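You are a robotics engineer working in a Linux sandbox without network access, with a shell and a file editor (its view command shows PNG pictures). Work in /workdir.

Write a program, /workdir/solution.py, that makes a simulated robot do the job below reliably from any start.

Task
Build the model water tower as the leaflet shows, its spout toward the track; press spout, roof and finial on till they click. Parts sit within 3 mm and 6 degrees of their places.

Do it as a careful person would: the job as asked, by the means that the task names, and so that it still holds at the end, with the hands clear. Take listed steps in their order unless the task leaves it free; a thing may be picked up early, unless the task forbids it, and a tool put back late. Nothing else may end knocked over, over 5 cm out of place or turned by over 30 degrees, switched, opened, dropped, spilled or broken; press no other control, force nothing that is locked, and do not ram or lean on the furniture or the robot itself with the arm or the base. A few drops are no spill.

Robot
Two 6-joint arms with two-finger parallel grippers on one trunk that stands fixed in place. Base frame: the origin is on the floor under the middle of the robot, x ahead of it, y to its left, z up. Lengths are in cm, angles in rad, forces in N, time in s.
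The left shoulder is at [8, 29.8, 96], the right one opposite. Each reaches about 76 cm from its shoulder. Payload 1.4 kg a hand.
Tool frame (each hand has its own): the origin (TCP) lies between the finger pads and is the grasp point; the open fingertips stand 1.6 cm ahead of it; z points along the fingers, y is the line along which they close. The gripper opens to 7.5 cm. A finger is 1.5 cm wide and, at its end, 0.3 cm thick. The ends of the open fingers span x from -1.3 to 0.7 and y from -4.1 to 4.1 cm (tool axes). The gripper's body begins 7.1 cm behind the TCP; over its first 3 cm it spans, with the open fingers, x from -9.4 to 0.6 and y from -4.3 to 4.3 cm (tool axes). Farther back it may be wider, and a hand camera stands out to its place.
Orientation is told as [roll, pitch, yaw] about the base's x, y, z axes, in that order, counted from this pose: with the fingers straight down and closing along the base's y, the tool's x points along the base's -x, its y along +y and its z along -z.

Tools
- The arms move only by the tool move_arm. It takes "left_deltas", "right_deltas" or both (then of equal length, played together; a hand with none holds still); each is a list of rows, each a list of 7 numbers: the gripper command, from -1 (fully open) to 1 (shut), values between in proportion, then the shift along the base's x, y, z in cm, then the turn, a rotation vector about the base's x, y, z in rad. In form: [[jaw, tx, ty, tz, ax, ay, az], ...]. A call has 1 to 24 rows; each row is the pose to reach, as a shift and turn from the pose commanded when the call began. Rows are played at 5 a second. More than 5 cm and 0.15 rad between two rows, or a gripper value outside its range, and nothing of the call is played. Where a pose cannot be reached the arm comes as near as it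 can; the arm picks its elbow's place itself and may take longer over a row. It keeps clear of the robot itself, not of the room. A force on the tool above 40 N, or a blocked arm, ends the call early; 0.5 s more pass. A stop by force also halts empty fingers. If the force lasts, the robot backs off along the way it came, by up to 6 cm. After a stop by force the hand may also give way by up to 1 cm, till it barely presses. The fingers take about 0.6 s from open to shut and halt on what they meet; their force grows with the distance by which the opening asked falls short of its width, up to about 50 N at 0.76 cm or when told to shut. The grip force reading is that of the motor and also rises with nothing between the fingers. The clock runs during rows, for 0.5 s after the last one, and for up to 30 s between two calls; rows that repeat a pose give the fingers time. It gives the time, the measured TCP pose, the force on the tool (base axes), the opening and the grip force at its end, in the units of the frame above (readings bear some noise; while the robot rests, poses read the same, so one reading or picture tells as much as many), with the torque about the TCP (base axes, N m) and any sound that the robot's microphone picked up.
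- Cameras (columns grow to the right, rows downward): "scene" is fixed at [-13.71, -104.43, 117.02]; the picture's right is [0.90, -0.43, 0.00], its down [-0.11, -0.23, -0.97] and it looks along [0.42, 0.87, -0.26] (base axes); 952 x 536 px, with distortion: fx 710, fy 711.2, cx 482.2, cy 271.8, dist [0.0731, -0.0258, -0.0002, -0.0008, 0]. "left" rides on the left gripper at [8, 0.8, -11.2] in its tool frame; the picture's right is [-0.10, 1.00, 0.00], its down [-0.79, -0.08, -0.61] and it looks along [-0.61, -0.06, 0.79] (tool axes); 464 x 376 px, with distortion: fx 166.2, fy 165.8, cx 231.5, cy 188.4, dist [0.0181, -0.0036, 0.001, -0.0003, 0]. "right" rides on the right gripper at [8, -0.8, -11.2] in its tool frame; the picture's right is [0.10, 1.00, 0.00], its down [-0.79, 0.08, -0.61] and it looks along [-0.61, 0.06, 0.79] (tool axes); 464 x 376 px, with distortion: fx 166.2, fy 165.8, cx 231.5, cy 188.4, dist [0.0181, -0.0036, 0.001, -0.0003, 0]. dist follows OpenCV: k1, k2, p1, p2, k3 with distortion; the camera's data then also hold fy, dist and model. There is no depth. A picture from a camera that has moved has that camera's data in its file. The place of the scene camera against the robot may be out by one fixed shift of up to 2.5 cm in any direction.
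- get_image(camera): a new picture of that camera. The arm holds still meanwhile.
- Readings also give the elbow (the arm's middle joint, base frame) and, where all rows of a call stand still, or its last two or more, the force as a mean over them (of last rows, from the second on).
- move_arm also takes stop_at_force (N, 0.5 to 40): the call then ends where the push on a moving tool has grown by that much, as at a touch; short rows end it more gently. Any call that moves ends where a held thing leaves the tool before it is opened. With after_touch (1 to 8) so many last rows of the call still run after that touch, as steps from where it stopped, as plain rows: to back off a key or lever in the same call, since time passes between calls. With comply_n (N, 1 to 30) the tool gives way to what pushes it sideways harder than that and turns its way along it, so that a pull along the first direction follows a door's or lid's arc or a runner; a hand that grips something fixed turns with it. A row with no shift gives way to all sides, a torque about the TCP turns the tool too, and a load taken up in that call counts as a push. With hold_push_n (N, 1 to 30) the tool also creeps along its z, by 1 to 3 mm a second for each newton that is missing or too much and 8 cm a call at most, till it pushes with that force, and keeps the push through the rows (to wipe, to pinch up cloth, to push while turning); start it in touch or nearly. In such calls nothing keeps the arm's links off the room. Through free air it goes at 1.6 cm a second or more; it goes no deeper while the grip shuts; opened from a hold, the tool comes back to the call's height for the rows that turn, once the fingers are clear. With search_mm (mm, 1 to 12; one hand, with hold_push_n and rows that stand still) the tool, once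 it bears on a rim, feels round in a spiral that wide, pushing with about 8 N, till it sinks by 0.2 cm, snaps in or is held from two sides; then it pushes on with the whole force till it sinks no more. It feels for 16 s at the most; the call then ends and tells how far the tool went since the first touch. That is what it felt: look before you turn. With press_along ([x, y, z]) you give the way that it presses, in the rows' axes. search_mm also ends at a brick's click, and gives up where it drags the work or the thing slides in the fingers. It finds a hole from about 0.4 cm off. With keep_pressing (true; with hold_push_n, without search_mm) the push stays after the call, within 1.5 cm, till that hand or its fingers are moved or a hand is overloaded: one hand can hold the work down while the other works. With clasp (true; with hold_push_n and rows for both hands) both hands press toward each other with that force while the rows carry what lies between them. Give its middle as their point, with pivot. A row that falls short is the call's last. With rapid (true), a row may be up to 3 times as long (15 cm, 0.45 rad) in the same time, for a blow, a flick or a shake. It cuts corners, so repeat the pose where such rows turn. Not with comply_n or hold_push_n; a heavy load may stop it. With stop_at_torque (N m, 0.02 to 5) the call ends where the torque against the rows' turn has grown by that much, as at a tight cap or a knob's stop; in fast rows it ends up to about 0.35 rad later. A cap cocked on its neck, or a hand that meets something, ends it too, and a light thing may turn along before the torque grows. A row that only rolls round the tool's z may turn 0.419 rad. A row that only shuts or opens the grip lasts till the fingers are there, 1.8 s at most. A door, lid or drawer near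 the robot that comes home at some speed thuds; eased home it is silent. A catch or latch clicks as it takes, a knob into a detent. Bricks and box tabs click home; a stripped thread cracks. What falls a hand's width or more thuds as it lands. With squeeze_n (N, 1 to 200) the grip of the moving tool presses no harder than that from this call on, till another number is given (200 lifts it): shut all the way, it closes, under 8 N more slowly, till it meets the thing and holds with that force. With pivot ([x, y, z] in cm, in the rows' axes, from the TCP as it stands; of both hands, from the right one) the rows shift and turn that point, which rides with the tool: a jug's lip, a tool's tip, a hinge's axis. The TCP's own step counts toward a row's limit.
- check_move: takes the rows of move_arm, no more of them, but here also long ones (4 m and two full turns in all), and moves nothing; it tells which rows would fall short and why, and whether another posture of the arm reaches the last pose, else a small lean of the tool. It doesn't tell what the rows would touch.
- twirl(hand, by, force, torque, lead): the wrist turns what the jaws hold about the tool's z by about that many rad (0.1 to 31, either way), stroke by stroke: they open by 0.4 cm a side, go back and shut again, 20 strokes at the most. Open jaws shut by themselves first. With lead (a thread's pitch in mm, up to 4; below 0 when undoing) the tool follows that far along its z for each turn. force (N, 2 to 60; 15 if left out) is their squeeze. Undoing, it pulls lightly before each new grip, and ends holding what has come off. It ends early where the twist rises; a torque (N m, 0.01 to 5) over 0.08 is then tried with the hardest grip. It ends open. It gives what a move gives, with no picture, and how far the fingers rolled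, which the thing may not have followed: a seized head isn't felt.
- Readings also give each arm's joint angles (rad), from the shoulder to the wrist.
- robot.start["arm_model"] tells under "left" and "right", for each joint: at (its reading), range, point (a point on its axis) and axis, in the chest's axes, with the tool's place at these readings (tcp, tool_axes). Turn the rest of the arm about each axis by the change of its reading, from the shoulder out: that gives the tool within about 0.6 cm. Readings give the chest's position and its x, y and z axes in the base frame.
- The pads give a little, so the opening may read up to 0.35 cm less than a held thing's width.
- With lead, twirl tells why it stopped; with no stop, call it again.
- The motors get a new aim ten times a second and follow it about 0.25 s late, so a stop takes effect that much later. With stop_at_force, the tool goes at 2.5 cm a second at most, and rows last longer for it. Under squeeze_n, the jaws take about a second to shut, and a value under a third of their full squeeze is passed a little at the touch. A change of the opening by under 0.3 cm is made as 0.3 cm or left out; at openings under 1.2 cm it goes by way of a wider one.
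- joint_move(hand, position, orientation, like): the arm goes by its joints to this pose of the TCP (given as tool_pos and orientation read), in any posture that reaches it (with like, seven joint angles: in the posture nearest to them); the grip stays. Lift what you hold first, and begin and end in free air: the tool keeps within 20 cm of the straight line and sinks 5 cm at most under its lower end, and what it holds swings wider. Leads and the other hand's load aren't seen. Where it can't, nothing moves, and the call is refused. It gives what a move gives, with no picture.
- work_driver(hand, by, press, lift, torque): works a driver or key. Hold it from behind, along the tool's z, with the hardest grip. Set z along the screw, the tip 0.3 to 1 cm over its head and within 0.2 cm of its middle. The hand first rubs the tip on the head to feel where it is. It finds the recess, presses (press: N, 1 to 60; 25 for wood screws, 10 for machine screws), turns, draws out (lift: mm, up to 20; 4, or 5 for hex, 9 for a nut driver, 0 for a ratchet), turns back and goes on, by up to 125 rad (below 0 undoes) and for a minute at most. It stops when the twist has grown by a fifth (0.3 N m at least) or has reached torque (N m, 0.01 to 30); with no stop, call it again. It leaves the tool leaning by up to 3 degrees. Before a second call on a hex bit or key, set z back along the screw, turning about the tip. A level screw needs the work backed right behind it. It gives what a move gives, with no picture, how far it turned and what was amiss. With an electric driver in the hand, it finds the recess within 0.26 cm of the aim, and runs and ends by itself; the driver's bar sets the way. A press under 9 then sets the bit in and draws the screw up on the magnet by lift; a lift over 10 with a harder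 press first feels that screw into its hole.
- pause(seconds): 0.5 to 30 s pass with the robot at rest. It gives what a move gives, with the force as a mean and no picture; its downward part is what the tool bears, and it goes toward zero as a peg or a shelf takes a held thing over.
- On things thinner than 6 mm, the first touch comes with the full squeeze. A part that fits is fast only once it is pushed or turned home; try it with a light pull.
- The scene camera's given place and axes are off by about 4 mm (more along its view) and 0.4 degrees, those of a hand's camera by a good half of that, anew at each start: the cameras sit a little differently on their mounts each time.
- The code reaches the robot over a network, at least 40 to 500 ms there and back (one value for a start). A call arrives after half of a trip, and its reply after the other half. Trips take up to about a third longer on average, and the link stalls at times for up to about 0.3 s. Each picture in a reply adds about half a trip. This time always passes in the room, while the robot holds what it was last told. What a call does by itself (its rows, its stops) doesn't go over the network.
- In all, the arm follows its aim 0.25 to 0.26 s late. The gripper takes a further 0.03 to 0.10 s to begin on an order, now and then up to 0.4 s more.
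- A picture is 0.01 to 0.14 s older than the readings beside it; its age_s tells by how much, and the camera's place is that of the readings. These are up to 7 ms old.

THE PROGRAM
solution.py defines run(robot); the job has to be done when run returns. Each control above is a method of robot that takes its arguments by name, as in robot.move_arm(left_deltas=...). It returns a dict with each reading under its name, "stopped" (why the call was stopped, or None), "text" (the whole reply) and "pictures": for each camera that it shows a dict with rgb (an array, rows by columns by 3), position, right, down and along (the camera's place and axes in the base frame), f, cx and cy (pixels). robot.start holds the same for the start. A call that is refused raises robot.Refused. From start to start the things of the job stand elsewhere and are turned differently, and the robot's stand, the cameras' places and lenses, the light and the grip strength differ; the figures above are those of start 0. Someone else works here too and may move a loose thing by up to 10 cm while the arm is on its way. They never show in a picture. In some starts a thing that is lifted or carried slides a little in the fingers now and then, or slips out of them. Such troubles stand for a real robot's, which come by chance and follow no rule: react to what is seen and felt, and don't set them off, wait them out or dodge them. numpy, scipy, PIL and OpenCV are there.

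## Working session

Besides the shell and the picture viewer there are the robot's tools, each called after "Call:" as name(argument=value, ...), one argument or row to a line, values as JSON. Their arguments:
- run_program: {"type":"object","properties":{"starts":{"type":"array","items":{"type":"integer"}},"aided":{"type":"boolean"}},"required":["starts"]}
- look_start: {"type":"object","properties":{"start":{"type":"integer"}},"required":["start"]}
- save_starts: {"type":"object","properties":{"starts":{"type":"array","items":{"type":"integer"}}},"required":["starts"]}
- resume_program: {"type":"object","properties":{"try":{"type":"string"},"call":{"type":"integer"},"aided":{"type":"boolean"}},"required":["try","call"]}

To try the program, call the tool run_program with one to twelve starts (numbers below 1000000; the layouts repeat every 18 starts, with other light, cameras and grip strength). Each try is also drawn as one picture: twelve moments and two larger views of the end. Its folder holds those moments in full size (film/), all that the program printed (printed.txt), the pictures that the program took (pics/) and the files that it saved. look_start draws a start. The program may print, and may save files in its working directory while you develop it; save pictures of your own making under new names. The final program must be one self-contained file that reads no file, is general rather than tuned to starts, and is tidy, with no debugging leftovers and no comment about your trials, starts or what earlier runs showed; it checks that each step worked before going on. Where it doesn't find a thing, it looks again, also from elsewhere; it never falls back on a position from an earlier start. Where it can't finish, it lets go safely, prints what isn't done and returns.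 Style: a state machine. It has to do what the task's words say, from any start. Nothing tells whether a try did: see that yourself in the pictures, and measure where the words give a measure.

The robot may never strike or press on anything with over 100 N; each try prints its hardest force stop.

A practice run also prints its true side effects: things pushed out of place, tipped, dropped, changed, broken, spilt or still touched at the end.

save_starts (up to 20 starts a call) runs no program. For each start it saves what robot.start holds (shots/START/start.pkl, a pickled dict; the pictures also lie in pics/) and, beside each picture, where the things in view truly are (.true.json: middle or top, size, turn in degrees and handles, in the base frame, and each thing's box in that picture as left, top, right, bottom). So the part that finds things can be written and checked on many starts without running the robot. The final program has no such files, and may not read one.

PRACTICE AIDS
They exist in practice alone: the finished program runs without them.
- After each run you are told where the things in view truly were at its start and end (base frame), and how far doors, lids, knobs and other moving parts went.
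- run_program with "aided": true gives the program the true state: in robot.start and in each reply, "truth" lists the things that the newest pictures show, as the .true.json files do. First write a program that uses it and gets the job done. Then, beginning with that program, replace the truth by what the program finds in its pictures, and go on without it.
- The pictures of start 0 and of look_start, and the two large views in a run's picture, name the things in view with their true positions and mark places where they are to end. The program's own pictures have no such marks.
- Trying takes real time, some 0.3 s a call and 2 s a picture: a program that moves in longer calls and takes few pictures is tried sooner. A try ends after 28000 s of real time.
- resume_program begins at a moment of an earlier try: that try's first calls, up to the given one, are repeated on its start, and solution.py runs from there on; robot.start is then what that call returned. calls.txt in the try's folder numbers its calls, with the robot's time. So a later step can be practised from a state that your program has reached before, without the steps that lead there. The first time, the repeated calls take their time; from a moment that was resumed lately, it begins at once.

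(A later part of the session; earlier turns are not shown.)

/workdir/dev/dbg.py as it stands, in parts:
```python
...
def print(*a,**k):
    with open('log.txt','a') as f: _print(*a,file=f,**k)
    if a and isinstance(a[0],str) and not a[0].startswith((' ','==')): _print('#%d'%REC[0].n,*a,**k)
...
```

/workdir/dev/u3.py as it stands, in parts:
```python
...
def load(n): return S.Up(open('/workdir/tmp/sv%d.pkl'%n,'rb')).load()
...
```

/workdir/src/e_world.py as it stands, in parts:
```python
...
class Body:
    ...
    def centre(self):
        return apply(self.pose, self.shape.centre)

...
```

```bash
cd /workdir; cat src/h_find.py
```

```text
from g_grasp import *
from scipy.spatial.transform import Rotation

# ----------------------------------------------------------------------------
# Finding things: colours propose poses, edges confirm them
# ----------------------------------------------------------------------------
TONES = np.array([[1 / 3, 1, -0.5], [1 / 3, 0, 1], [1 / 3, -1, -0.5]], np.float32)


def tones(rgb):
    """Lightness, warmth and greenness, on scales that light and exposure only shift."""
    return np.log(np.asarray(rgb, np.float32) + 8) @ TONES


def misfit(seen, expected, shade, cast=0.035):
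    """From 0 to 1: how unlike the tones seen are those expected, allowing that much for shade and colour cast."""
    off, cast = seen - expected, cast + 0.1 * np.abs(expected[..., 1])
    d = (off[..., 0] / shade) ** 2 + (off[..., 1] / cast) ** 2 + (2 * off[..., 2] / cast) ** 2
    return d / (d + 4)


def local_median(image, window):
    """The median of an image of tones, about zero, over so many pixels each way."""
    coded = np.clip(image[::2, ::2] * [80, 160, 320] + 128.5, 0, 255).astype(np.uint8)
    median = (cv2.medianBlur(coded, 2 * min(60, int(window / 4) + 1) + 1) - 128.0) / [80, 160, 320]
    return cv2.resize(median.astype(np.float32), image.shape[1::-1])


class Tints:
    """A view's tones, and for each pixel how strange it is beside the known scene and beside its surroundings.
    size (cm) is that of the largest thing that is looked for."""

    def __init__(self, view, scene, hands, size):
        self.view = view
        uv = np.mgrid[0.5:view.size[0]:2, 0.5:view.size[1]:2].T
        rays, ground = view.rays(uv).reshape(-1, 3), view.on_level(uv, TABLE_Z)
        depth, colour, normal = cast_scene(scene, self.eye, rays)
        for shape, T, grow in hands:
            depth[np.isfinite(shape.cast(T, self.eye, rays, grow + 0.1)[0])] = 0
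        self.depth, level = depth.reshape(uv.shape[:2]), tones(TABLE_GREY)
        expected = tones(shaded(np.where(np.isnan(colour), TABLE_GREY, colour), normal)).reshape(ground.shape)
        seen, free = tones(view.smooth), self.depth > 0
        small = cv2.resize(seen, free.shape[::-1], interpolation=cv2.INTER_AREA)
        table = (small - expected)[free & (np.abs(ground[..., :2] - [43, 3]) < [23, 38]).all(-1)]
        table = table if len(table) > 300 else (small - expected)[free]
        white = np.median(table[table[:, 1] < np.percentile(table[:, 1], 60)], 0)
        off, window = small - expected - white, 1.2 * size * self.scale
        light = (white + local_median(off * (free & (np.abs(off[..., 1]) < 0.15))[..., None], window)).astype(np.float32)
        self.small = small - light
        self.strange = misfit(self.small, level + local_median((self.small - level) * free[..., None], window), 0.13)
        shade = np.where(np.abs(expected - level).max(-1) < 0.01, np.float32(0.13), np.float32(0.3))
        for step in ((0, 0), (0, 1), (0, -1), (1, 0), (-1, 0)):
            shifted_scene = np.roll(expected, step, (0, 1)), np.roll(shade, step, (0, 1))
            self.strange = np.minimum(self.strange, misfit(self.small, *shifted_scene))
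        self.layers = np.dstack([seen - cv2.resize(light, view.size), cv2.resize(self.strange, view.size)])
        du, dv = view.du / (view.smooth + 20), view.dv / (view.smooth + 20)
        grain = np.dstack([(du * du - dv * dv).sum(2), 2 * (du * dv).sum(2)])
        self.ridges = cv2.GaussianBlur(grain / ((du * du + dv * dv).sum(2, keepdims=True) + 0.004), (0, 0), 1.1)

    @property
    def eye(self):
        return self.view.T[:3, 3]

    @property
    def scale(self):
        """Pixels for a centimetre on the table."""
        return self.view.focal[0] / max(self.eye[2] - TABLE_Z, 12)

    def shows(self, points):
        """The points' pixels, and whether each is in sight."""
        uv = self.view.project(points)
        depth = lookup(self.depth, uv / 2 - 0.25, cv2.INTER_NEAREST)
        return uv, self.view.inside(uv, 0) & (depth > np.linalg.norm(points - self.eye, axis=-1) - 0.3)

    def blobs(self, colour, radius, points):
        """How much each point looks like the middle of a patch of that colour and radius."""
        gain = self.strange - np.minimum(misfit(self.small, tones(colour), 0.25),
                                         misfit(self.small, tones(np.multiply(colour, 0.5)), 0.3, 0.06))
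        gain = np.maximum(gain, -0.1) * (self.depth > 0)
        uv, shown = self.shows(points)
        return lookup(cv2.GaussianBlur(gain.astype(np.float32), (0, 0), 0.25 * radius * self.scale), uv / 2 - 0.25) * shown

    def agreement(self, part, poses):
        """For each pose: how much better the part explains the pixels that it covers, and how many those are."""
        points, normals, colours = part.speckles
        turns = poses[:, :3, :3].transpose(0, 2, 1)
        points, normals = points @ turns + poses[:, None, :3, 3], normals @ turns
        back = self.eye - points
        cover = (normals * back).sum(-1) * self.view.focal.prod() / (back * back).sum(-1) ** 1.5
        which, speckle = np.nonzero(cover > 0)
        uv, shown = self.shows(points[which, speckle])
        cover, layers = cover[which, speckle] * shown, lookup(self.layers, uv)
        facing = unit(normals[which, speckle])
        steep = np.minimum(1 - facing[:, 2], 1)
        gain = layers[:, 3] - misfit(layers[:, :3], tones(shaded(colours[speckle], facing)), 0.22 + 0.15 * steep,
                                     0.035 + 0.05 * steep)
        return np.array([np.bincount(which, weights, len(poses)) for weights in (gain * cover, cover)])

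    def alignment(self, edges, poses):
        """For each pose: how many of the edges run along ridges of the picture."""
        step = len(edges.local) // 70 + 1
        uv = self.view.project(edges.local[::step] @ poses[:, :3, :3].transpose(0, 2, 1) + poses[:, None, :3, 3])
        nu, nv = edges.normals[::step].T
        along = (lookup(self.ridges, uv) * np.column_stack([nu * nu - nv * nv, 2 * nu * nv])).sum(-1)
        return (along * self.view.inside(uv)) @ edges.weights[::step] * step


def agreement(tints, part, poses):
    return np.hstack([sum(tint.agreement(part, poses[i:i + 500]) for tint in tints) for i in range(0, len(poses), 500)])


def refine(tints, part, T, cov, rng, ground=None):
    """The pose near T, within the spread cov about the part's middle, whose colours and outline agree best."""
    root, centre = np.linalg.cholesky(cov + 1e-12 * np.eye(6)), part.shape.centre
    cover, outlines = agreement(tints, part, T[None])[1, 0], []
    for tint in tints:
        edges = Edges(tint.view, part.shape, T)
        edges.weights *= tint.shows(apply(T, edges.local))[1]
        outlines.append(edges)
    best = np.vstack([np.zeros(6), rng.normal(size=(249, 6)) * rng.uniform(0.4, 1.2, (249, 1))])
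    for _ in range(8):
        nudges = best @ root.T
        poses = np.tile(np.eye(4), (len(best), 1, 1))
        poses[:, :3, :3] = Rotation.from_rotvec(nudges[:, 3:]).as_matrix() @ T[:3, :3]
        poses[:, :3, 3] = apply(T, centre) + nudges[:, :3] - poses[:, :3, :3] @ centre
        score = agreement(tints, part, poses)[0] - 0.004 * cover * (best ** 2).sum(1)
        score += 12 * sum(tint.alignment(edges, poses) for tint, edges in zip(tints, outlines))
        if ground:
            score -= 0.4 * cover * np.maximum(ground.lift(part, poses) - 0.1, 0)
        order = np.argsort(-score)[:20]
        elite = best[order]
        scatter = np.linalg.cholesky(0.7 * np.cov(elite.T) + 1e-4 * np.eye(6))
        best = np.vstack([elite, np.repeat(elite[:10], 10, 0) + rng.normal(size=(100, 6)) @ scatter.T])
    return poses[order[0]]


class Finder(Mover):
    def tints(self, views, size, but=()):
        found = []
        for view in views:
            with self.recalling(view):
                found.append(Tints(view, self.scene(but), self.hands(view.arm), size))
        return found

    def clearest(self, tints, point, count):
        """So many of the views that show the point's surroundings, the nearest first; with no count, all views."""
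        around = point + 1.5 * np.vstack([np.eye(3), -np.eye(3)[:2]])
        merits = [(tint.shows(around)[1].mean() / norm(point - tint.eye) ** 2, tint) for tint in tints]
        return [tint for merit, tint in sorted(merits, key=lambda pair: -pair[0])[:count] if merit > 0 or not count]

    def suspects(self, part, tints, ground):
        """For each place where the part's colour shows: the views of it, and likely poses there, the best first."""
        points, normals, colours = part.speckles
        main = (colours == part.shape.colours[0]).all(1)
        areas = np.linalg.norm(normals[main], axis=1)
        anchor, radius = areas @ points[main] / areas.sum(), math.sqrt(areas.sum() / 16)
        rests = [shifted(T, -apply(T, anchor) * [1, 1, 0]) for T, _ in part.rests]
        rises = {round(apply(T, anchor)[2] / 1.5) * 1.5 or 0.8 for T in rests}
        spots = np.array([ground.points + rise * Z for rise in rises])
        heat = sum(tint.blobs(part.shape.colours[0], radius, spots) for tint in tints).max(0)
        if part.pinches and self.leaflet.T is not None:
            across, behind, _ = apply(inv(self.leaflet.T), ground.points).transpose(2, 0, 1)
            heat[(behind > -1.5) & (np.abs(across) < 22)] = 0
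        steps = (0.2 * radius + 0.15) * np.vstack([np.zeros(3), ring(1, 0, 6), ring(2, 0, 12)])
        found, hottest = [], abs(heat.max())
        while len(found) < 6 and heat.max() > 0.25 * hottest:
            peak = ground.points[np.unravel_index(heat.argmax(), heat.shape)]
            heat[np.linalg.norm((ground.points - peak)[..., :2], axis=-1) < 1.5 * radius + 1.5] = 0
            seeing, seeds = self.clearest(tints, peak + Z, 3 if part.pinches else None), []
            for rest in rests if seeing else []:
                yaws = np.arange(0, 2 * np.pi / (len(part.twins) if abs(rest[2, 2]) > 0.99 else 1) - 0.01, np.pi / 10)
                if part.faces_robot:
                    yaws = np.linspace(-0.6, 0.6, 5) - np.pi / 2
                poses = np.array([at(*(peak + step)[:2], 0, yaw) @ rest for yaw in yaws for step in steps])
                poses[:, 2, 3] += ground.lift(part, poses)
                score = agreement(seeing, part, poses)[0].reshape(len(yaws), -1)
                top = score.max(1) * (1.3 if rest[2, 2] > 0.9 else 1)
                seeds += [(top[i], poses[i * len(steps) + score[i].argmax()])
                          for i in np.flatnonzero((top >= np.roll(top, 1)) & (top >= np.roll(top, -1)))]
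            found.append((seeing, [T for _, T in sorted(seeds, key=lambda seed: -seed[0])]))
        return found

    def confirm(self, body, tints):
        """Fits the body to the views in turn. Gives the share of its edges that were found, and a weight of evidence."""
        fits = []
        for tint in tints:
            with self.recalling(tint.view):
                cov = self.sighting(tint.view, body, body.centre)[1]
                vague = math.sqrt(np.trace(cov[:3, :3])) > 0.8
                hint = (refine([tint], body.part, body.pose, cov, self.rng), spread(0.5, 0.04)) if vague else None
                fits.append(self.measure(tint.view, body, hint))
        found, count = sum(fit.count * fit.match * (1 if fit.good else 0.6) for fit in fits), sum(fit.count for fit in fits)
        gain, cover = agreement(tints, body.part, body.pose[None])[:, 0]
        self.notes.append((round(found - 0.3 * count + 0.05 * gain), body.name, body.centre, body.T[:3, 2], " ".join("%.2f/%.0f%s" % (f.match, f.count, "" if f.good else "!") for f in fits)))  #DBG
        return found / (count + 5) * (gain > 0.03 * cover), found - 0.3 * count + 0.05 * gain

    def ground(self, body, area):
        """What the body may lie on within the area (two corners)."""
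        under = self.landmarks + self.stack(self.footing)[1:] if body.part.pinches else []
        return Ground([(each.shape, each.T) for each in self.known(self.stack(body)) if each in under], *area)

    def locate(self, body, views, area, seat=None):
        """Looks for the body where it is believed to be, in its seat, and within the area; tells whether it is found."""
        part, before, finds, tried = body.part, self.snapshot(), [(0.0, None)], []
        self.notes = []  #DBG
        tints, ground = self.tints(views, 7 if part.pinches else 22, self.stack(body)), self.ground(body, area)

        def weigh(seeing, trust):
            match, merit = self.confirm(body, seeing)
            merit *= trust * (0.3 if any(norm(body.centre - decoy) < 2 for decoy in body.decoys) else 1)
            if match > 0.38 and ground.lift(part, body.T[None])[0] > -1.5:
                finds.append((merit, self.snapshot()))
            self.restore(before)
            return merit

        if body.T is not None:
            weigh(self.clearest(tints, body.centre, 4), 1.2)
            print("      believed", *self.notes[0])  #DBG
        if seat is not None:
            self.put(body, seat, spread(0.15, 0.03))
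            weigh(self.clearest(tints, body.centre, 4), 1.2)
        if part.pinches:
            rough, fine = spread([0.1 * part.shape.radius + 0.1] * 2 + [0.3], 0.1), spread([0.3, 0.3, 0.2], 0.08)
        else:
            rough = spread([0.01 * part.shape.radius ** 2] * 2 + [0.01], [0.001, 0.001, 0.12])
            fine = spread([3, 3, 0.02], [0.001, 0.001, 0.1])
        places = self.suspects(part, tints, ground)
        merits = np.zeros(len(places))
        for turn, (i, (seeing, poses)) in itertools.product(range(10 if part.pinches else 4), enumerate(places)):
            weak = turn >= (2 if part.pinches else 1) and merits[i] < 0.5 * max(merit for merit, _ in finds)
            if turn >= len(poses) or weak or (turn >= 4 and merits[i] <= 0):
                continue
            T = refine(seeing, part, poses[turn], rough, self.rng, ground)
            if not any(part.alike(T, other) for other in tried):
                tried.append(T)
                self.put(body, T, fine)
                merits[i] = max(merits[i], weigh(seeing, 1.15 if T[2, 2] > 0.9 else 1))
        best = max(finds, key=lambda find: find[0])[1]
        [print("      found" if best else "      NOT found", *note) for note in sorted(self.notes, key=lambda n: -n[0])[:2 * bool(part.pinches)]]  #DBG
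        self.restore(best or before)
        return bool(best)

    def plug(self, body, base, T, cov):
        """Starts the body's estimate afresh, as plugged into base at the pose T."""
        self.put(body, T, spread(0, 0))
        self.rewrite(body.slot, self.body_rates(base, T[:3, 3]), 0)
        self.loosen(body, cov)
        body.base = base

    def rest(self, body):
        """Takes in that the body rests on level ground, where that agrees with what was seen of it."""
        part, T, middle = body.part, body.T, body.centre
        ups = np.array([T[:3, :3] @ twin[:3, :3] @ rest[2, :3] for rest, _ in part.rests for twin in part.twins])
        R = turn_onto(ups[ups[:, 2].argmax()], Z) @ T[:3, :3]
        flat = pose(R, middle - R @ part.shape.centre)
        lowest, reach = apply(flat, part.shape.vertices)[:, 2].min(), part.shape.radius
        levels = self.ground(body, (middle[:2] - reach, middle[:2] + reach)).points[..., 2].ravel()
        flat[2, 3] += levels[np.abs(levels - lowest).argmin()] - lowest
        noise = spread([50, 50, 0.04], [0.015, 0.015, 5])
        noise[3:, 3:] += part.round * np.outer(T[:3, 2], T[:3, 2])
        A, H, off = carry(T[:3, 3] - middle), self.body_rates(body, T[:3, 3]), gap(T, flat)
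        noise = A @ noise @ A.T
        print("      rest", body.name, carry(middle - T[:3, 3]) @ off, off @ np.linalg.solve(H @ self.cov @ H.T + noise, off))  #DBG
        if off @ np.linalg.solve(H @ self.cov @ H.T + noise, off) < 12:
            self.tie(body, None, flat, noise)

    def siding(self, view, casing):
        """The casing has fine lines all over its sides but for a plain band at its foot.
        Gives the view's evidence that it is believed the right way up (above zero) or upside down."""
        evidence = 0.0
        with self.recalling(view):
            eye, length = view.T[:3, 3], casing.shape.high[2]
            along, across = np.mgrid[0.3:0.86:0.05, -0.7:0.71:0.07]
            for face in (casing.pose @ twin for twin in casing.part.twins):
                energies, areas = [], []
                for z in (along, length - along):
                    points = apply(face, np.dstack([np.ones_like(z), across, z]))
                    rays, reach = unit(points - eye).reshape(-1, 3), np.linalg.norm(points - eye, axis=-1).ravel()
                    shown = view.inside(view.project(points)).ravel() & (rays @ face[:3, 0] < -0.45)
                    for shape, T, *_ in self.scene([casing]) + self.hands(view.arm):
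                        shown &= shape.cast(T, eye, rays, 0.15)[0] > reach - 0.4
                    below, on, above = (lookup(view.rgb, view.project(points + step * face[:3, 2]), cv2.INTER_CUBIC).sum(-1)
                                        for step in (-0.13, 0, 0.13))
                    dark = ndimage.gaussian_filter1d((below + above) / (2 * on + 1) - 1, 1.5, axis=1).ravel()
                    energies.append(np.mean(np.minimum(dark[shown] ** 2, 0.02)) if shown.mean() > 0.6 else np.nan)
                    areas.append(cv2.contourArea(view.project(points[[0, 0, -1, -1], [0, -1, -1, 0]]).astype(np.float32)))
                if np.isfinite(energies).all():
                    print("      siding", np.sqrt(energies), np.round(areas))  #DBG
                    evidence += (energies[1] - energies[0]) / sum(energies) * min(areas) / 100
        return evidence
```

```bash
cd /workdir/dev; cat u3.py; echo ------; cat u5.py; echo -----; cat u4.py; echo; cat build.py; cat dbg.py; ls ../pics ../runs | head -80
```

```text
"""offline planning on the surveyed layouts"""
from replay import *
import time
from numpy import degrees
def load(n): return S.Up(open('/workdir/tmp/sv%d.pkl'%n,'rb')).load()
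def stand(w,arm,T,width):
    arm.reads(arm.kin.forward(arm.joints(T,-1))); arm.width=width
def home(w):
    for a in w.arms: stand(w,a,S.pose(S.HAND_DOWN,[29,31*a.side,100]),7.5)
S.print=lambda *a,**k:None
if __name__=='__main__':
  for n in map(int,sys.argv[1:]):
    w=load(n); out=[]; used=[]
    for st in w.steps:
        home(w)
        b=next(b for b in w.parts if b.part is st.part and b not in used); used.append(b); t=time.process_time()
        if b.T is None: out.append(b.name+' LOST'); w.put(b,st.seat,S.spread(.1,.01)); b.base=st.base; continue
        if b.part is S.CASING and b.T[2,2]<-.5: w.reframe(b,S.pose(S.rot(np.pi*S.X),6.9*S.Z))
        if not b.base: w.rest(b)
        p=S.Plan(w,b,[],S.grips_of(b.part)); h=p.to_seat(st.seat,st.entry); t=time.process_time()-t
        s='%s:%s %.1f'%(b.name[-6:-2],'NONE' if h is None else ''.join(x.arm.name[0] for x in h[::2]),p.cost)+(' %.0fs'%t if t>8 else '')
        w.put(b,st.seat,S.spread(.1,.01)); b.base=st.base
        if h:
            hold=h[-1]; s+=' L%.0f'%degrees(S.angle(hold.tool[:3,2],-S.Z))
            arm=hold.arm; T=S.shifted(hold.tool,(st.mouth+.3)*S.Z); stand(w,arm,T,hold.width); w.put(b,S.inv(hold.twin@hold.grip),S.spread(.1,.01),arm)
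            got=[]; w.travel=lambda a,T,o=None: got.append((a,T)); t=time.process_time()
            w.watch(arm,st,[T,S.backed(hold.tool,3.5)]); eye=(got[0][1]@got[0][0].mount)[:3,3]-st.seat[:3,3]
            s+=' w%.0f/%.0f'%(S.norm(eye),time.process_time()-t)
            w.put(b,st.seat,S.spread(.1,.01)); b.base=st.base
            if st.click:
                if hold.tool[2,2]>S.STEEP:
                    g=S.Plan(w,b,[],S.press_grips(b.part)).in_place(); hold=g and g[0]
                    s+=' P'+('NONE' if not g else hold.arm.name[0]+'%.0f'%degrees(S.angle(hold.tool[:3,2],-S.Z)))
                if b.part is S.SPOUT and hold:
                    stand(w,hold.arm,hold.tool,hold.width); o=w.other(hold.arm)
                    try:
                        B=w.platform.T@w.brace_pose(o); s+=' B%.0f/%.1f'%(degrees(S.angle(B[:3,2],-S.Z)),S.Room(w,o,w.stack(w.footing)[1:]).clearance(o.joints(B),0))
                    except S.Trouble: s+=' B NONE'
        out.append(s)
    print(n,' | '.join(out),flush=True)
------
from u3 import *
globals().update({k:v for k,v in S.__dict__.items() if k not in ('print','__name__','run')})
G=press_grips(SPOUT); print(len(G),sorted({(int(T[2,1]),int(round(np.degrees(np.arctan2(T[1,2],T[0,2]))))) for T,_,_ in G}))
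for n in range(18):
    w=load(n); used=[]
    for st in w.steps[:5]:
        b=next(b for b in w.parts if b.part is st.part and b not in used); used.append(b); w.put(b,st.seat,spread(.1,.01)); b.base=st.base
    home(w); p=Plan(w,b,[],G,0*Z); h=p.in_place(); s=p.source
    for i in zip(*np.nonzero(np.isfinite(s.cost))):
        if i not in s.openings: s.verify(i)
    ok=np.isfinite(s.cost)
    print(n,w.footing.T[:2,3].round(),'%.0f'%np.degrees(yaw_of(w.footing.T)),ok.sum((1,2)),'%.1f'%s.cost.min(), h and (h[0].arm.name,h[0].tool[:3,2].round(2),h[0].grip[:3,2].round(2),round(h[0].opening,2),round(float(h[0].arm.slack(h[0].tool)),2),round(p.rooms[w.arms.index(h[0].arm)].clearance(h[0].arm.joints(h[0].tool),h[0].opening),2)),flush=True)
-----
from u3 import *
import itertools
g=S.__dict__; globals().update({k:v for k,v in g.items() if k not in ('print','__name__','run')})
n=int(sys.argv[1]); w=load(n); used=[]
for st in w.steps[:5]:
    b=next(b for b in w.parts if b.part is st.part and b not in used); used.append(b); w.put(b,st.seat,spread(.1,.01)); b.base=st.base
home(w)
hold=Plan(w,b,[],press_grips(b.part)).in_place()[0]; stand(w,hold.arm,hold.tool,hold.width); o=w.other(hold.arm)
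print(hold.arm.name,inv(w.platform.T)@hold.tool, 'footing',w.footing.T[:3,3],np.degrees(yaw_of(w.footing.T)))
room=Room(w,o,w.stack(w.footing)[1:]); turns=np.arange(12)*np.pi/6; res=[]
def why(room,q,width):
    arm=room.arm; joints,axes,T=arm.chain(q); links=link_spheres(joints,axes,T,arm.kin.wrist_in_tool)
    hand=apply(T,HAND_POINTS+np.outer(HAND_SIDES*width/2,Y)); pts=np.vstack([hand,links[3:]]); rad=np.r_[HAND_RADII,LINK_RADII[3:]]
    r=[('table',(pts[:,2]-rad).min()-72),('wall',room.wall-(pts[:,1]+rad).max()),('self',(cdist(hand[::3],links[:10])-LINK_RADII[:10]).min()+1)]
    for i,(s,P) in enumerate(room.things):
        d=s.distance(P,pts)-rad; r.append(('%d%s@%s'%(i,np.round(s.high-s.low,1),np.round(apply(inv(T),pts[d.argmin()]),1)),d.min()))
    ap=cdist(pts,room.spheres)-LINK_RADII-rad[:,None]-.5; r.append(('sph%d@%s'%(ap.min(0).argmin(),np.round(apply(inv(T),pts[ap.min(1).argmin()]),1)),ap.min()))
    return [(n,round(float(d),2)) for n,d in sorted(r,key=lambda x:x[1])[:2]]
for lean,az,roll in itertools.product((0.3,0.5,0.7,0.9,1.1),turns,turns):
    R=rot(Z*az)@rot(Y*lean)@rot(Z*roll)@HAND_DOWN; points=hand_shape(0.0,True).vertices@R.T; tip=points[points[:,2].argmin()]; away=np.linalg.norm(points-tip,axis=1)
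    cone=((points[:,2]-tip[2])/np.maximum(away,1e-6))[away>2].min()
    T=w.platform.T@pose(R,[0,2.1,.78]-tip); sl=o.slack(T)
    if sl>0.06 and norm(tip)<2: res.append((room.clearance(o.joints(T),0),lean,np.degrees(az),np.degrees(roll),cone,sl,why(room,o.joints(T),0)))
for r in sorted(res,key=lambda r:-r[0])[:14]: print(np.array(r[:6]),r[6])

"""python dev/build.py [final | RUN@CALL] [stop=N] : writes solution.py"""
import sys,glob,re
args=sys.argv[1:]; final='final' in args
imports,body=set(),[]
for f in sorted(glob.glob('/workdir/src/[a-z]_*.py')):
    out=[]
    for line in open(f).read().split('\n'):
        if re.match(r'from [a-z]_\w+ import \*',line): continue
        if re.match(r'(import|from) \w',line): imports.add(line); continue
        if line.endswith('#DBG') and final: continue
        out.append(line)
    body.append('\n'.join(out).strip('\n'))
std=sorted((i for i in imports if not re.search('cv2|numpy|scipy',i)),key=lambda i:(i.startswith('from'),i)); third=sorted(imports-set(std),key=lambda i:(i.startswith('from'),i))
text=open('/workdir/src/head.txt').read()+'\n'.join(std)+'\n\n'+'\n'.join(third)+'\n\n'+'\n\n\n'.join(body)+'\n'
if not final:
    res=next((a for a in args if '@' in a),None); stop=next((int(a[5:]) for a in args if a.startswith('stop=')),0)
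    if res: r,c=res.split('@'); res=glob.glob('/workdir/runs/%s*'%r)[0]+'/ck%04d.pkl'%int(c)
    text+='\nRESUME=%r\nSTOP=%r\n'%(res,stop)+open('/workdir/dev/dbg.py').read()
open(next((a[4:] for a in args if a.startswith('out=')),'/workdir/solution.py'),'w').write(text)
# ---- development only: logging, overlays, checkpoints
import pickle, os, time, sys, traceback
np.set_printoptions(precision=3, suppress=True, linewidth=200)
TRUE={'water tower footing':'footing','trestle parts rack':'trestle rack','tank parts rack':'tank rack','frost casing':'frost casing','trestle bent':'bent','tank platform':'platform','water tank':'tank','tank roof':'roof','roof finial':'finial','water spout':'spout','tower ladder':'ladder','water tower leaflet':'leaflet'}
class Rec:
    def __init__(s,r): s._r=r; s.start=r.start; s.n=0; s.truth={}; s.all={}
    def __getstate__(s): return dict(n=s.n,truth=s.truth,all=s.all)
    def __getattr__(s,name):
        if name.startswith('_'): raise AttributeError(name)
        f=getattr(s._r,name)
        def g(**kw):
            r=f(**kw); s.n+=1
            for line in r.get('text','').split('\n'):
                if 'heard' in line.lower() or (r.get('stopped') and ':' not in line[:25]): print('   #%d TEXT'%s.n,line)
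            now={}
            for t in r.get('truth') or []: now.setdefault(TRUE.get(t['name'],t['name']),[]).append((np.array(t['centre']),t['yaw'],t['tilt'],s.n))
            s.all.update(now)
            if now:
                with open('truth.pkl','ab') as fh: pickle.dump((s.n,now),fh)
            for t in r.get('truth') or []:
                k=TRUE.get(t['name'],t['name']); old=s.truth.get(k); c=np.array(t['centre'])
                held=any(a.load and a.load.name==k for a in s.world.arms)
                if old is not None and k!='bent' and not held and not old[1] and norm(c-old[0])>.45: print('   #%d TRUE MOVE'%s.n,k,old[0],c,t['yaw'],t['tilt'])
                s.truth[k]=(c,held,t['yaw'],t['tilt'])
            return r
        return g
def overlay(view,fits,bodies,px=300):
    pts=np.vstack([apply(b.pose,b.shape.vertices) for b in bodies[-1:]]); uv=view.project(pts)
    m=(uv.max(0)+uv.min(0))/2; h=int(min(150,(uv.max(0)-uv.min(0)).max()*.6+22)); sc=px/(2*h)
    M=np.array([[-sc,0,px/2+sc*m[0]],[0,-sc,px/2+sc*m[1]]])
    im=cv2.warpAffine(view.rgb.astype(np.uint8),M,(px,px),flags=cv2.INTER_CUBIC); raw=im.copy()
    for b,f in fits.items():
        if not hasattr(f,'edges'): continue
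        for uv,t in zip(view.project(apply(f.T,f.edges.local))@M[:,:2].T+M[:,2],f.trust): cv2.circle(im,tuple(int(v) for v in np.rint(uv*16)),14,(0,255,0) if t>0.5 else (255,255,0) if t>.2 else (255,0,255),-1,cv2.LINE_AA,4)
    return im,raw
_look=World.look
def fits_text(v): return ' '.join('%s[%s%.2f/%.0f%s]'%(b.name[-6:] if b.part.pinches else b.name[:3],'' if f.good else '!',f.match,f.count,' s%.0f'%f.surprise if f.surprise>9 else '') for b,f in v.fits.items() if f.count)
def true_error(w,rec,b):
    def err(x):
        c=[t for t in rec.all.get(x.name,[])]
        if not c: return None
        t=min(c,key=lambda t:norm(t[0]-x.centre)); return x.centre-t[0],t
    e,f=err(b),err(w.footing)
    if e is None or f is None or e[1][3]<rec.n-2: return ''
    return '%s err %s y%.0f t%.0f'%(b.name[-6:],(e[0]-f[0]).round(2),e[1][1]-f[1][1],e[1][2])
def look(self,arms,focus=()):
    vs=_look(self,arms,focus); rec=arms[0].robot; n=rec.n-len(arms)
    for v in vs:
        n+=1; v.T=v.arm.camera
        print('   #%d look %s'%(n,v.arm.name[0]),fits_text(v))
        if focus:
            im,raw=overlay(v,v.fits,list(focus)); cv2.putText(im,'%d%s'%(n,v.arm.name[0]),(4,18),0,0.6,(255,255,0),2)
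            os.makedirs('o',exist_ok=True); cv2.imwrite('o/%04d.jpg'%n,np.hstack([im,raw])[...,::-1],[1,90])
    more=[str(g) for g in self.gains if len(g)>7]+[true_error(self,rec,b) for b in list(focus)[-1:]]
    if any(more): print('        ',*more)
    return vs
World.look=look
PARTS={p.name:p for p in list(globals().values()) if isinstance(p,Part)}
G=globals()
class Pk(pickle.Pickler):
    def persistent_id(s,o):
        if isinstance(o,Part): return ('p',o.name)
        if isinstance(o,Shape):
            for p in PARTS.values():
                if p.shape is o: return ('s',p.name)
        if isinstance(o,type) and G.get(o.__name__) is o and o.__module__==Part.__module__: return ('c',o.__name__)
        if isinstance(o,Plan): return ('n',None)
        if isinstance(o,np.ndarray) and o.ndim==3 and o.size>400000: return ('n',None)
class Up(pickle.Unpickler):
    def persistent_load(s,i): return None if i[0]=='n' else G[i[1]] if i[0]=='c' else PARTS[i[1]] if i[0]=='p' else PARTS[i[1]].shape
def entering(self,state):
    rec=self.arms[0].robot
    print('== %d %s %s  cpu %.0f'%(rec.n,state.name,self.body.name if self.body else '',time.process_time()))
    if state.name in ('PLAN','CHOOSE') and self.body and self.body.T is not None and self.body.name in rec.truth and not self.body.holder and self.body.name!='bent':
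        t=rec.truth[self.body.name]; print('      truth',t[0],t[2:],'est',self.body.centre,'%.0f %.0f'%(np.degrees(yaw_of(self.body.T)),np.degrees(angle(self.body.T[:3,2],Z))))
    if state.name in ('SURVEY','CHOOSE','PLAN','FIT','PRESS','RELEASE','CHECK','RECOVER'):
        tr=self.trouble; self.trouble=None if state.name!='RECOVER' or isinstance(tr,Missing) else tr
        with open('ck%04d.pkl'%rec.n,'wb') as f: Pk(f).dump((self,state.name if state.name!='RECOVER' else 'SURVEY'))
        self.trouble=tr
    sys.stdout.flush()
Builder.entering=entering
def _hold_state(s): return {k:v for k,v in s.__dict__.items()}
def _spot_state(s): return dict(T=s.T,entry=s.entry)
Spot.__getstate__=_spot_state
_print=print
def print(*a,**k):
    with open('log.txt','a') as f: _print(*a,file=f,**k)
    if a and isinstance(a[0],str) and not a[0].startswith((' ','==')): _print('#%d'%REC[0].n,*a,**k)
REC=[]
def run(robot):
    if RESUME:
        w,state=Up(open(RESUME,'rb')).load(); rec=w.arms[0].robot; rec._r=robot; rec.start=robot.start; state=State[state]
    else:
        rec=Rec(robot); w=Builder(rec); state=State.SURVEY
    rec.world=w; REC.append(rec)
    if STOP:
        old=Builder.entering
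        def ent(self,state):
            old(self,state)
            if state.name=='CHOOSE' and sum(s.done for s in self.steps)>=STOP: raise KeyboardInterrupt
        Builder.entering=ent
    try: w.build(state)
    except KeyboardInterrupt: print('stopped for the test')
../pics:

../runs:
002_start4
003_start4
005_start4
006_start4
007_start4
008_start4
009_start4
010_start4
011_start4
012_start4
013_start4
014_start4
015_start4
016_start4
017_start0
017_start1
017_start2
017_start3
017_start4
017_start5
017_start6
017_start7
017_start8
018_start10
018_start11
018_start12
018_start13
018_start14
018_start15
018_start16
018_start17
018_start9
019_start0
019_start2
020_start0
020_start13
020_start2
020_start7
021_start13
```

```bash
cd /workdir; grep -n "def press_grips" -A32 src_bak3/g_grasp.py; grep -n "def press" -A50 src_bak3/i_hands.py; grep -n "def on_regrip" -A50 src_bak3/k_job.py
```

```text
28:def press_grips(part):
29-    """The ways to bear down on a fitted part. The spout stands on the platform's overhang, which would tip:
30-    there one open finger goes on the spout and the other on the far side of the deck."""
31-    if part is not SPOUT:
32-        return [(T, width, cost + 6 * (1 + T[2, 2])) for T, width, cost in grips_of(part) if T[2, 2] < -0.6]
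33-    top, deck, found = np.array([0, 0, 3.0]), np.array([0, 6.3, -0.15]), []
34-    for closing in (unit(top - deck), unit(deck - top)):
35-        for lean in np.radians(np.arange(-36, 37, 6)):
36-            fingers = rot(closing * lean) @ np.cross(unit(deck - top), X)
37-            T = pose(tool_axes(closing, fingers), (top + deck) / 2 + 0.6 * Z - 1.5 * fingers)
38-            found.append((T, norm(top - deck) - 0.26, 3 * lean ** 2))
39-    return found
40-
41-
42-class Ground:
43-    """The height of the table, with the things of a scene on it, between two corners."""
44-
45-    def __init__(self, scene, low, high):
46-        self.low, grid = np.array(low), np.mgrid[low[0]:high[0]:0.5, low[1]:high[1]:0.5].transpose(1, 2, 0)
47-        self.points = np.dstack([grid, np.full(grid.shape[:2], TABLE_Z)])
48-        eye = self.points.mean((0, 1)) + 5000 * Z
49-        rays = unit(self.points.reshape(-1, 3) - eye)
50-        for shape, T in scene:
51-            top = eye[2] + rays[:, 2] * shape.cast(T, eye, rays)[0]
52-            self.points[..., 2] = np.maximum(self.points[..., 2], top.reshape(grid.shape[:2]))
53-
54-    def lift(self, part, poses):
55-        """How far the part must be raised from each pose to lie on the ground."""
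56-        points = part.skin[::len(part.skin) // 60 + 1] @ poses[:, :3, :3].transpose(0, 2, 1) + poses[:, None, :3, 3]
57-        under = lookup(self.points[..., 2].T, (points[..., :2] - self.low) / 0.5, cv2.INTER_NEAREST)
58-        return np.percentile(under - points[..., 2], 97, axis=1)
59-
60-
281:    def press(self, body, hold):
282-        """Presses a fitted body home."""
283-        arm, straddle = hold.arm, body.part is SPOUT
284-        opening = hold.width if straddle else hold.opening
285-        self.reach(body, hold, opening)
286-        if straddle:
287-            self.glide(arm, shifted(arm.sent, -0.5 * Z), 0.2)
288-            self.push(arm, apply(body.T, [0, 1.4, 2.3]), CLICK_FORCE + 4)
289-        else:
290-            self.pinch(body, hold)
291-            self.push(arm, body.centre, CLICK_FORCE)
292-        self.withdraw(arm, opening)
293-        self.loosen(body, spread([0.03, 0.03, 0.12], 0.03))
```

```bash
cd /workdir/dev; export OMP_NUM_THREADS=1; timeout 550 python u5.py; python - <<'E'
from u3 import *
w=load(0)
print(w.arms[0].kin.limits, w.arms[0].kin.wrist_in_tool, w.arms[0].kin.lengths)
for n in range(18):
    w=load(n); print(n,[ (b.name[:7],b.centre[:2].round()) for b in w.bodies[:4]])
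E
```

```text
219 [(-1, -174), (-1, -168), (-1, -162), (-1, -156), (-1, -150), (-1, -144), (-1, -138), (-1, -132), (-1, -126), (-1, -120), (-1, -114), (-1, -108), (-1, -102), (-1, -96), (-1, -90), (-1, -84), (-1, -78), (-1, -72), (-1, -66), (-1, -60), (-1, -54), (-1, -48), (-1, -42), (-1, -36), (-1, -30), (-1, -24), (-1, -18), (-1, -12), (-1, -6), (-1, 0), (-1, 6), (-1, 12), (-1, 18), (-1, 24), (-1, 30), (-1, 36), (-1, 42), (-1, 48), (-1, 54), (-1, 60), (-1, 66), (-1, 72), (-1, 78), (-1, 84), (-1, 90), (-1, 96), (-1, 102), (-1, 108), (-1, 114), (-1, 120), (-1, 126), (-1, 150), (-1, 156), (-1, 162), (-1, 168), (-1, 174), (-1, 180), (1, -174), (1, -168), (1, -162), (1, -156), (1, -150), (1, -144), (1, -138), (1, -132), (1, -126), (1, -120), (1, -114), (1, -108), (1, -102), (1, -96), (1, -90), (1, -84), (1, -78), (1, -72), (1, -66), (1, -60), (1, -54), (1, -48), (1, -42), (1, -36), (1, -30), (1, -24), (1, -18), (1, -12), (1, -6), (1, 0), (1, 6), (1, 12), (1, 18), (1, 24), (1, 30), (1, 54), (1, 60), (1, 66), (1, 72), (1, 78), (1, 84), (1, 90), (1, 96), (1, 102), (1, 108), (1, 114), (1, 120), (1, 126), (1, 132), (1, 138), (1, 144), (1, 150), (1, 156), (1, 162), (1, 168), (1, 174), (1, 180)]
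0 [58. 13.] -82 [ 1 35] 1.6 ('right', array([ 0.06,  1.  , -0.  ]), array([-0.98,  0.21,  0.  ]), np.float64(5.48), 0.35, 0.5)
1 [46.  6.] 76 [0 4] 2.5 ('right', array([0.14, 0.99, 0.  ]), array([0.99, 0.1 , 0.  ]), np.float64(5.48), 0.16, 0.6)
2 [42. -9.] -103 [0 0] inf None
3 [42. -7.] 93 [0 0] inf None
4 [ 32. -11.] -167 [0 0] inf None
5 [53.  8.] -173 [ 0 12] 1.5 ('right', array([0.99, 0.13, 0.  ]), array([-1.,  0.,  0.]), np.float64(5.48), 0.48, 0.68)
6 [47. 10.] -10 [0 3] 2.7 ('right', array([0.07, 1.  , 0.  ]), array([-0.1 ,  0.99,  0.  ]), np.float64(5.48), 0.15, 0.59)
7 [36.  2.] -65 [0 0] inf None
8 [46.  2.] -68 [0 0] inf None
9 [53.  2.] 132 [0 0] inf None
10 [52.  2.] -33 [1 1] 3.6 ('left', array([ 1.  , -0.06,  0.  ]), array([0.87, 0.5 , 0.  ]), np.float64(5.48), 0.17, 0.24)
11 [40.  8.] -3 [0 0] inf None
12 [56. -5.] -82 [10  1] 2.8 ('left', array([1.  , 0.04, 0.  ]), array([0.1 , 0.99, 0.  ]), np.float64(5.48), 0.28, 0.3)
13 [41.  7.] -95 [0 0] inf None
14 [52.  4.] -33 [0 4] 2.5 ('right', array([ 0.26,  0.97, -0.  ]), array([-0.31,  0.95,  0.  ]), np.float64(5.48), 0.24, 0.5)
15 [59. -1.] -10 [13  8] 2.0 ('left', array([1.  , 0.04, 0.  ]), array([0.98, 0.21, 0.  ]), np.float64(5.48), 0.45, 0.29)
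16 [31. 12.] -2 [0 0] inf None
17 [32.  6.] 152 [0 0] inf None
[[-2.583  3.019]
 [-1.536  2.059]
 [ 0.035  3.054]
 [-1.536  1.536]
 [ 0.035  3.107]
 [-2.059  2.059]] [ -4.401  -0.004 -16.626] [26.39635204553864, 25.22397438434429, 7.400438674793593]
0 [('footing', array([56., 13.])), ('trestle', array([ 47., -13.])), ('tank ra', array([47., 37.])), ('leaflet', array([78.,  9.]))]
1 [('footing', array([47.,  5.])), ('trestle', array([ 46., -19.])), ('tank ra', array([52., 30.])), ('leaflet', array([80., 14.]))]
2 [('footing', array([40., -8.])), ('trestle', array([ 43., -33.])), ('tank ra', array([46., 15.])), ('leaflet', array([71., -1.]))]
3 [('footing', array([44., -7.])), ('trestle', array([ 36., -28.])), ('tank ra', array([36., 23.])), ('leaflet', array([66., -5.]))]
4 [('footing', array([32., -9.])), ('trestle', array([ 38., -33.])), ('tank ra', array([41., 14.])), ('leaflet', array([69., -7.]))]
5 [('footing', array([53., 10.])), ('trestle', array([ 41., -18.])), ('tank ra', array([40., 31.])), ('leaflet', array([75.,  2.]))]
6 [('footing', array([47.,  8.])), ('trestle', array([ 48., -18.])), ('tank ra', array([42., 31.])), ('leaflet', array([74., 17.]))]
7 [('footing', array([34.,  1.])), ('trestle', array([ 39., -23.])), ('tank ra', array([37., 26.])), ('leaflet', array([65., 10.]))]
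8 [('footing', array([45.,  2.])), ('trestle', array([ 37., -23.])), ('tank ra', array([40., 25.])), ('leaflet', array([70.,  7.]))]
9 [('footing', array([55.,  4.])), ('trestle', array([ 43., -23.])), ('tank ra', array([43., 26.])), ('leaflet', array([77., -2.]))]
10 [('footing', array([51.,  0.])), ('trestle', array([ 46., -23.])), ('tank ra', array([49., 27.])), ('leaflet', array([77.,  3.]))]
11 [('footing', array([40.,  7.])), ('trestle', array([ 42., -18.])), ('tank ra', array([42., 30.])), ('leaflet', array([73., -4.]))]
12 [('footing', array([54., -5.])), ('trestle', array([ 41., -28.])), ('tank ra', array([42., 21.])), ('leaflet', array([77.,  4.]))]
13 [('footing', array([40.,  7.])), ('trestle', array([ 43., -18.])), ('tank ra', array([43., 30.])), ('leaflet', array([75.,  0.]))]
14 [('footing', array([51.,  3.])), ('trestle', array([ 41., -23.])), ('tank ra', array([42., 26.])), ('leaflet', array([76.,  8.]))]
15 [('footing', array([59., -3.])), ('trestle', array([ 47., -29.])), ('tank ra', array([45., 22.])), ('leaflet', array([80.,  0.]))]
16 [('footing', array([31., 10.])), ('trestle', array([ 38., -18.])), ('tank ra', array([41., 32.])), ('leaflet', array([71., -6.]))]
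17 [('footing', array([33.,  7.])), ('trestle', array([ 32., -18.])), ('tank ra', array([33., 31.])), ('leaflet', array([64., -3.]))]
```

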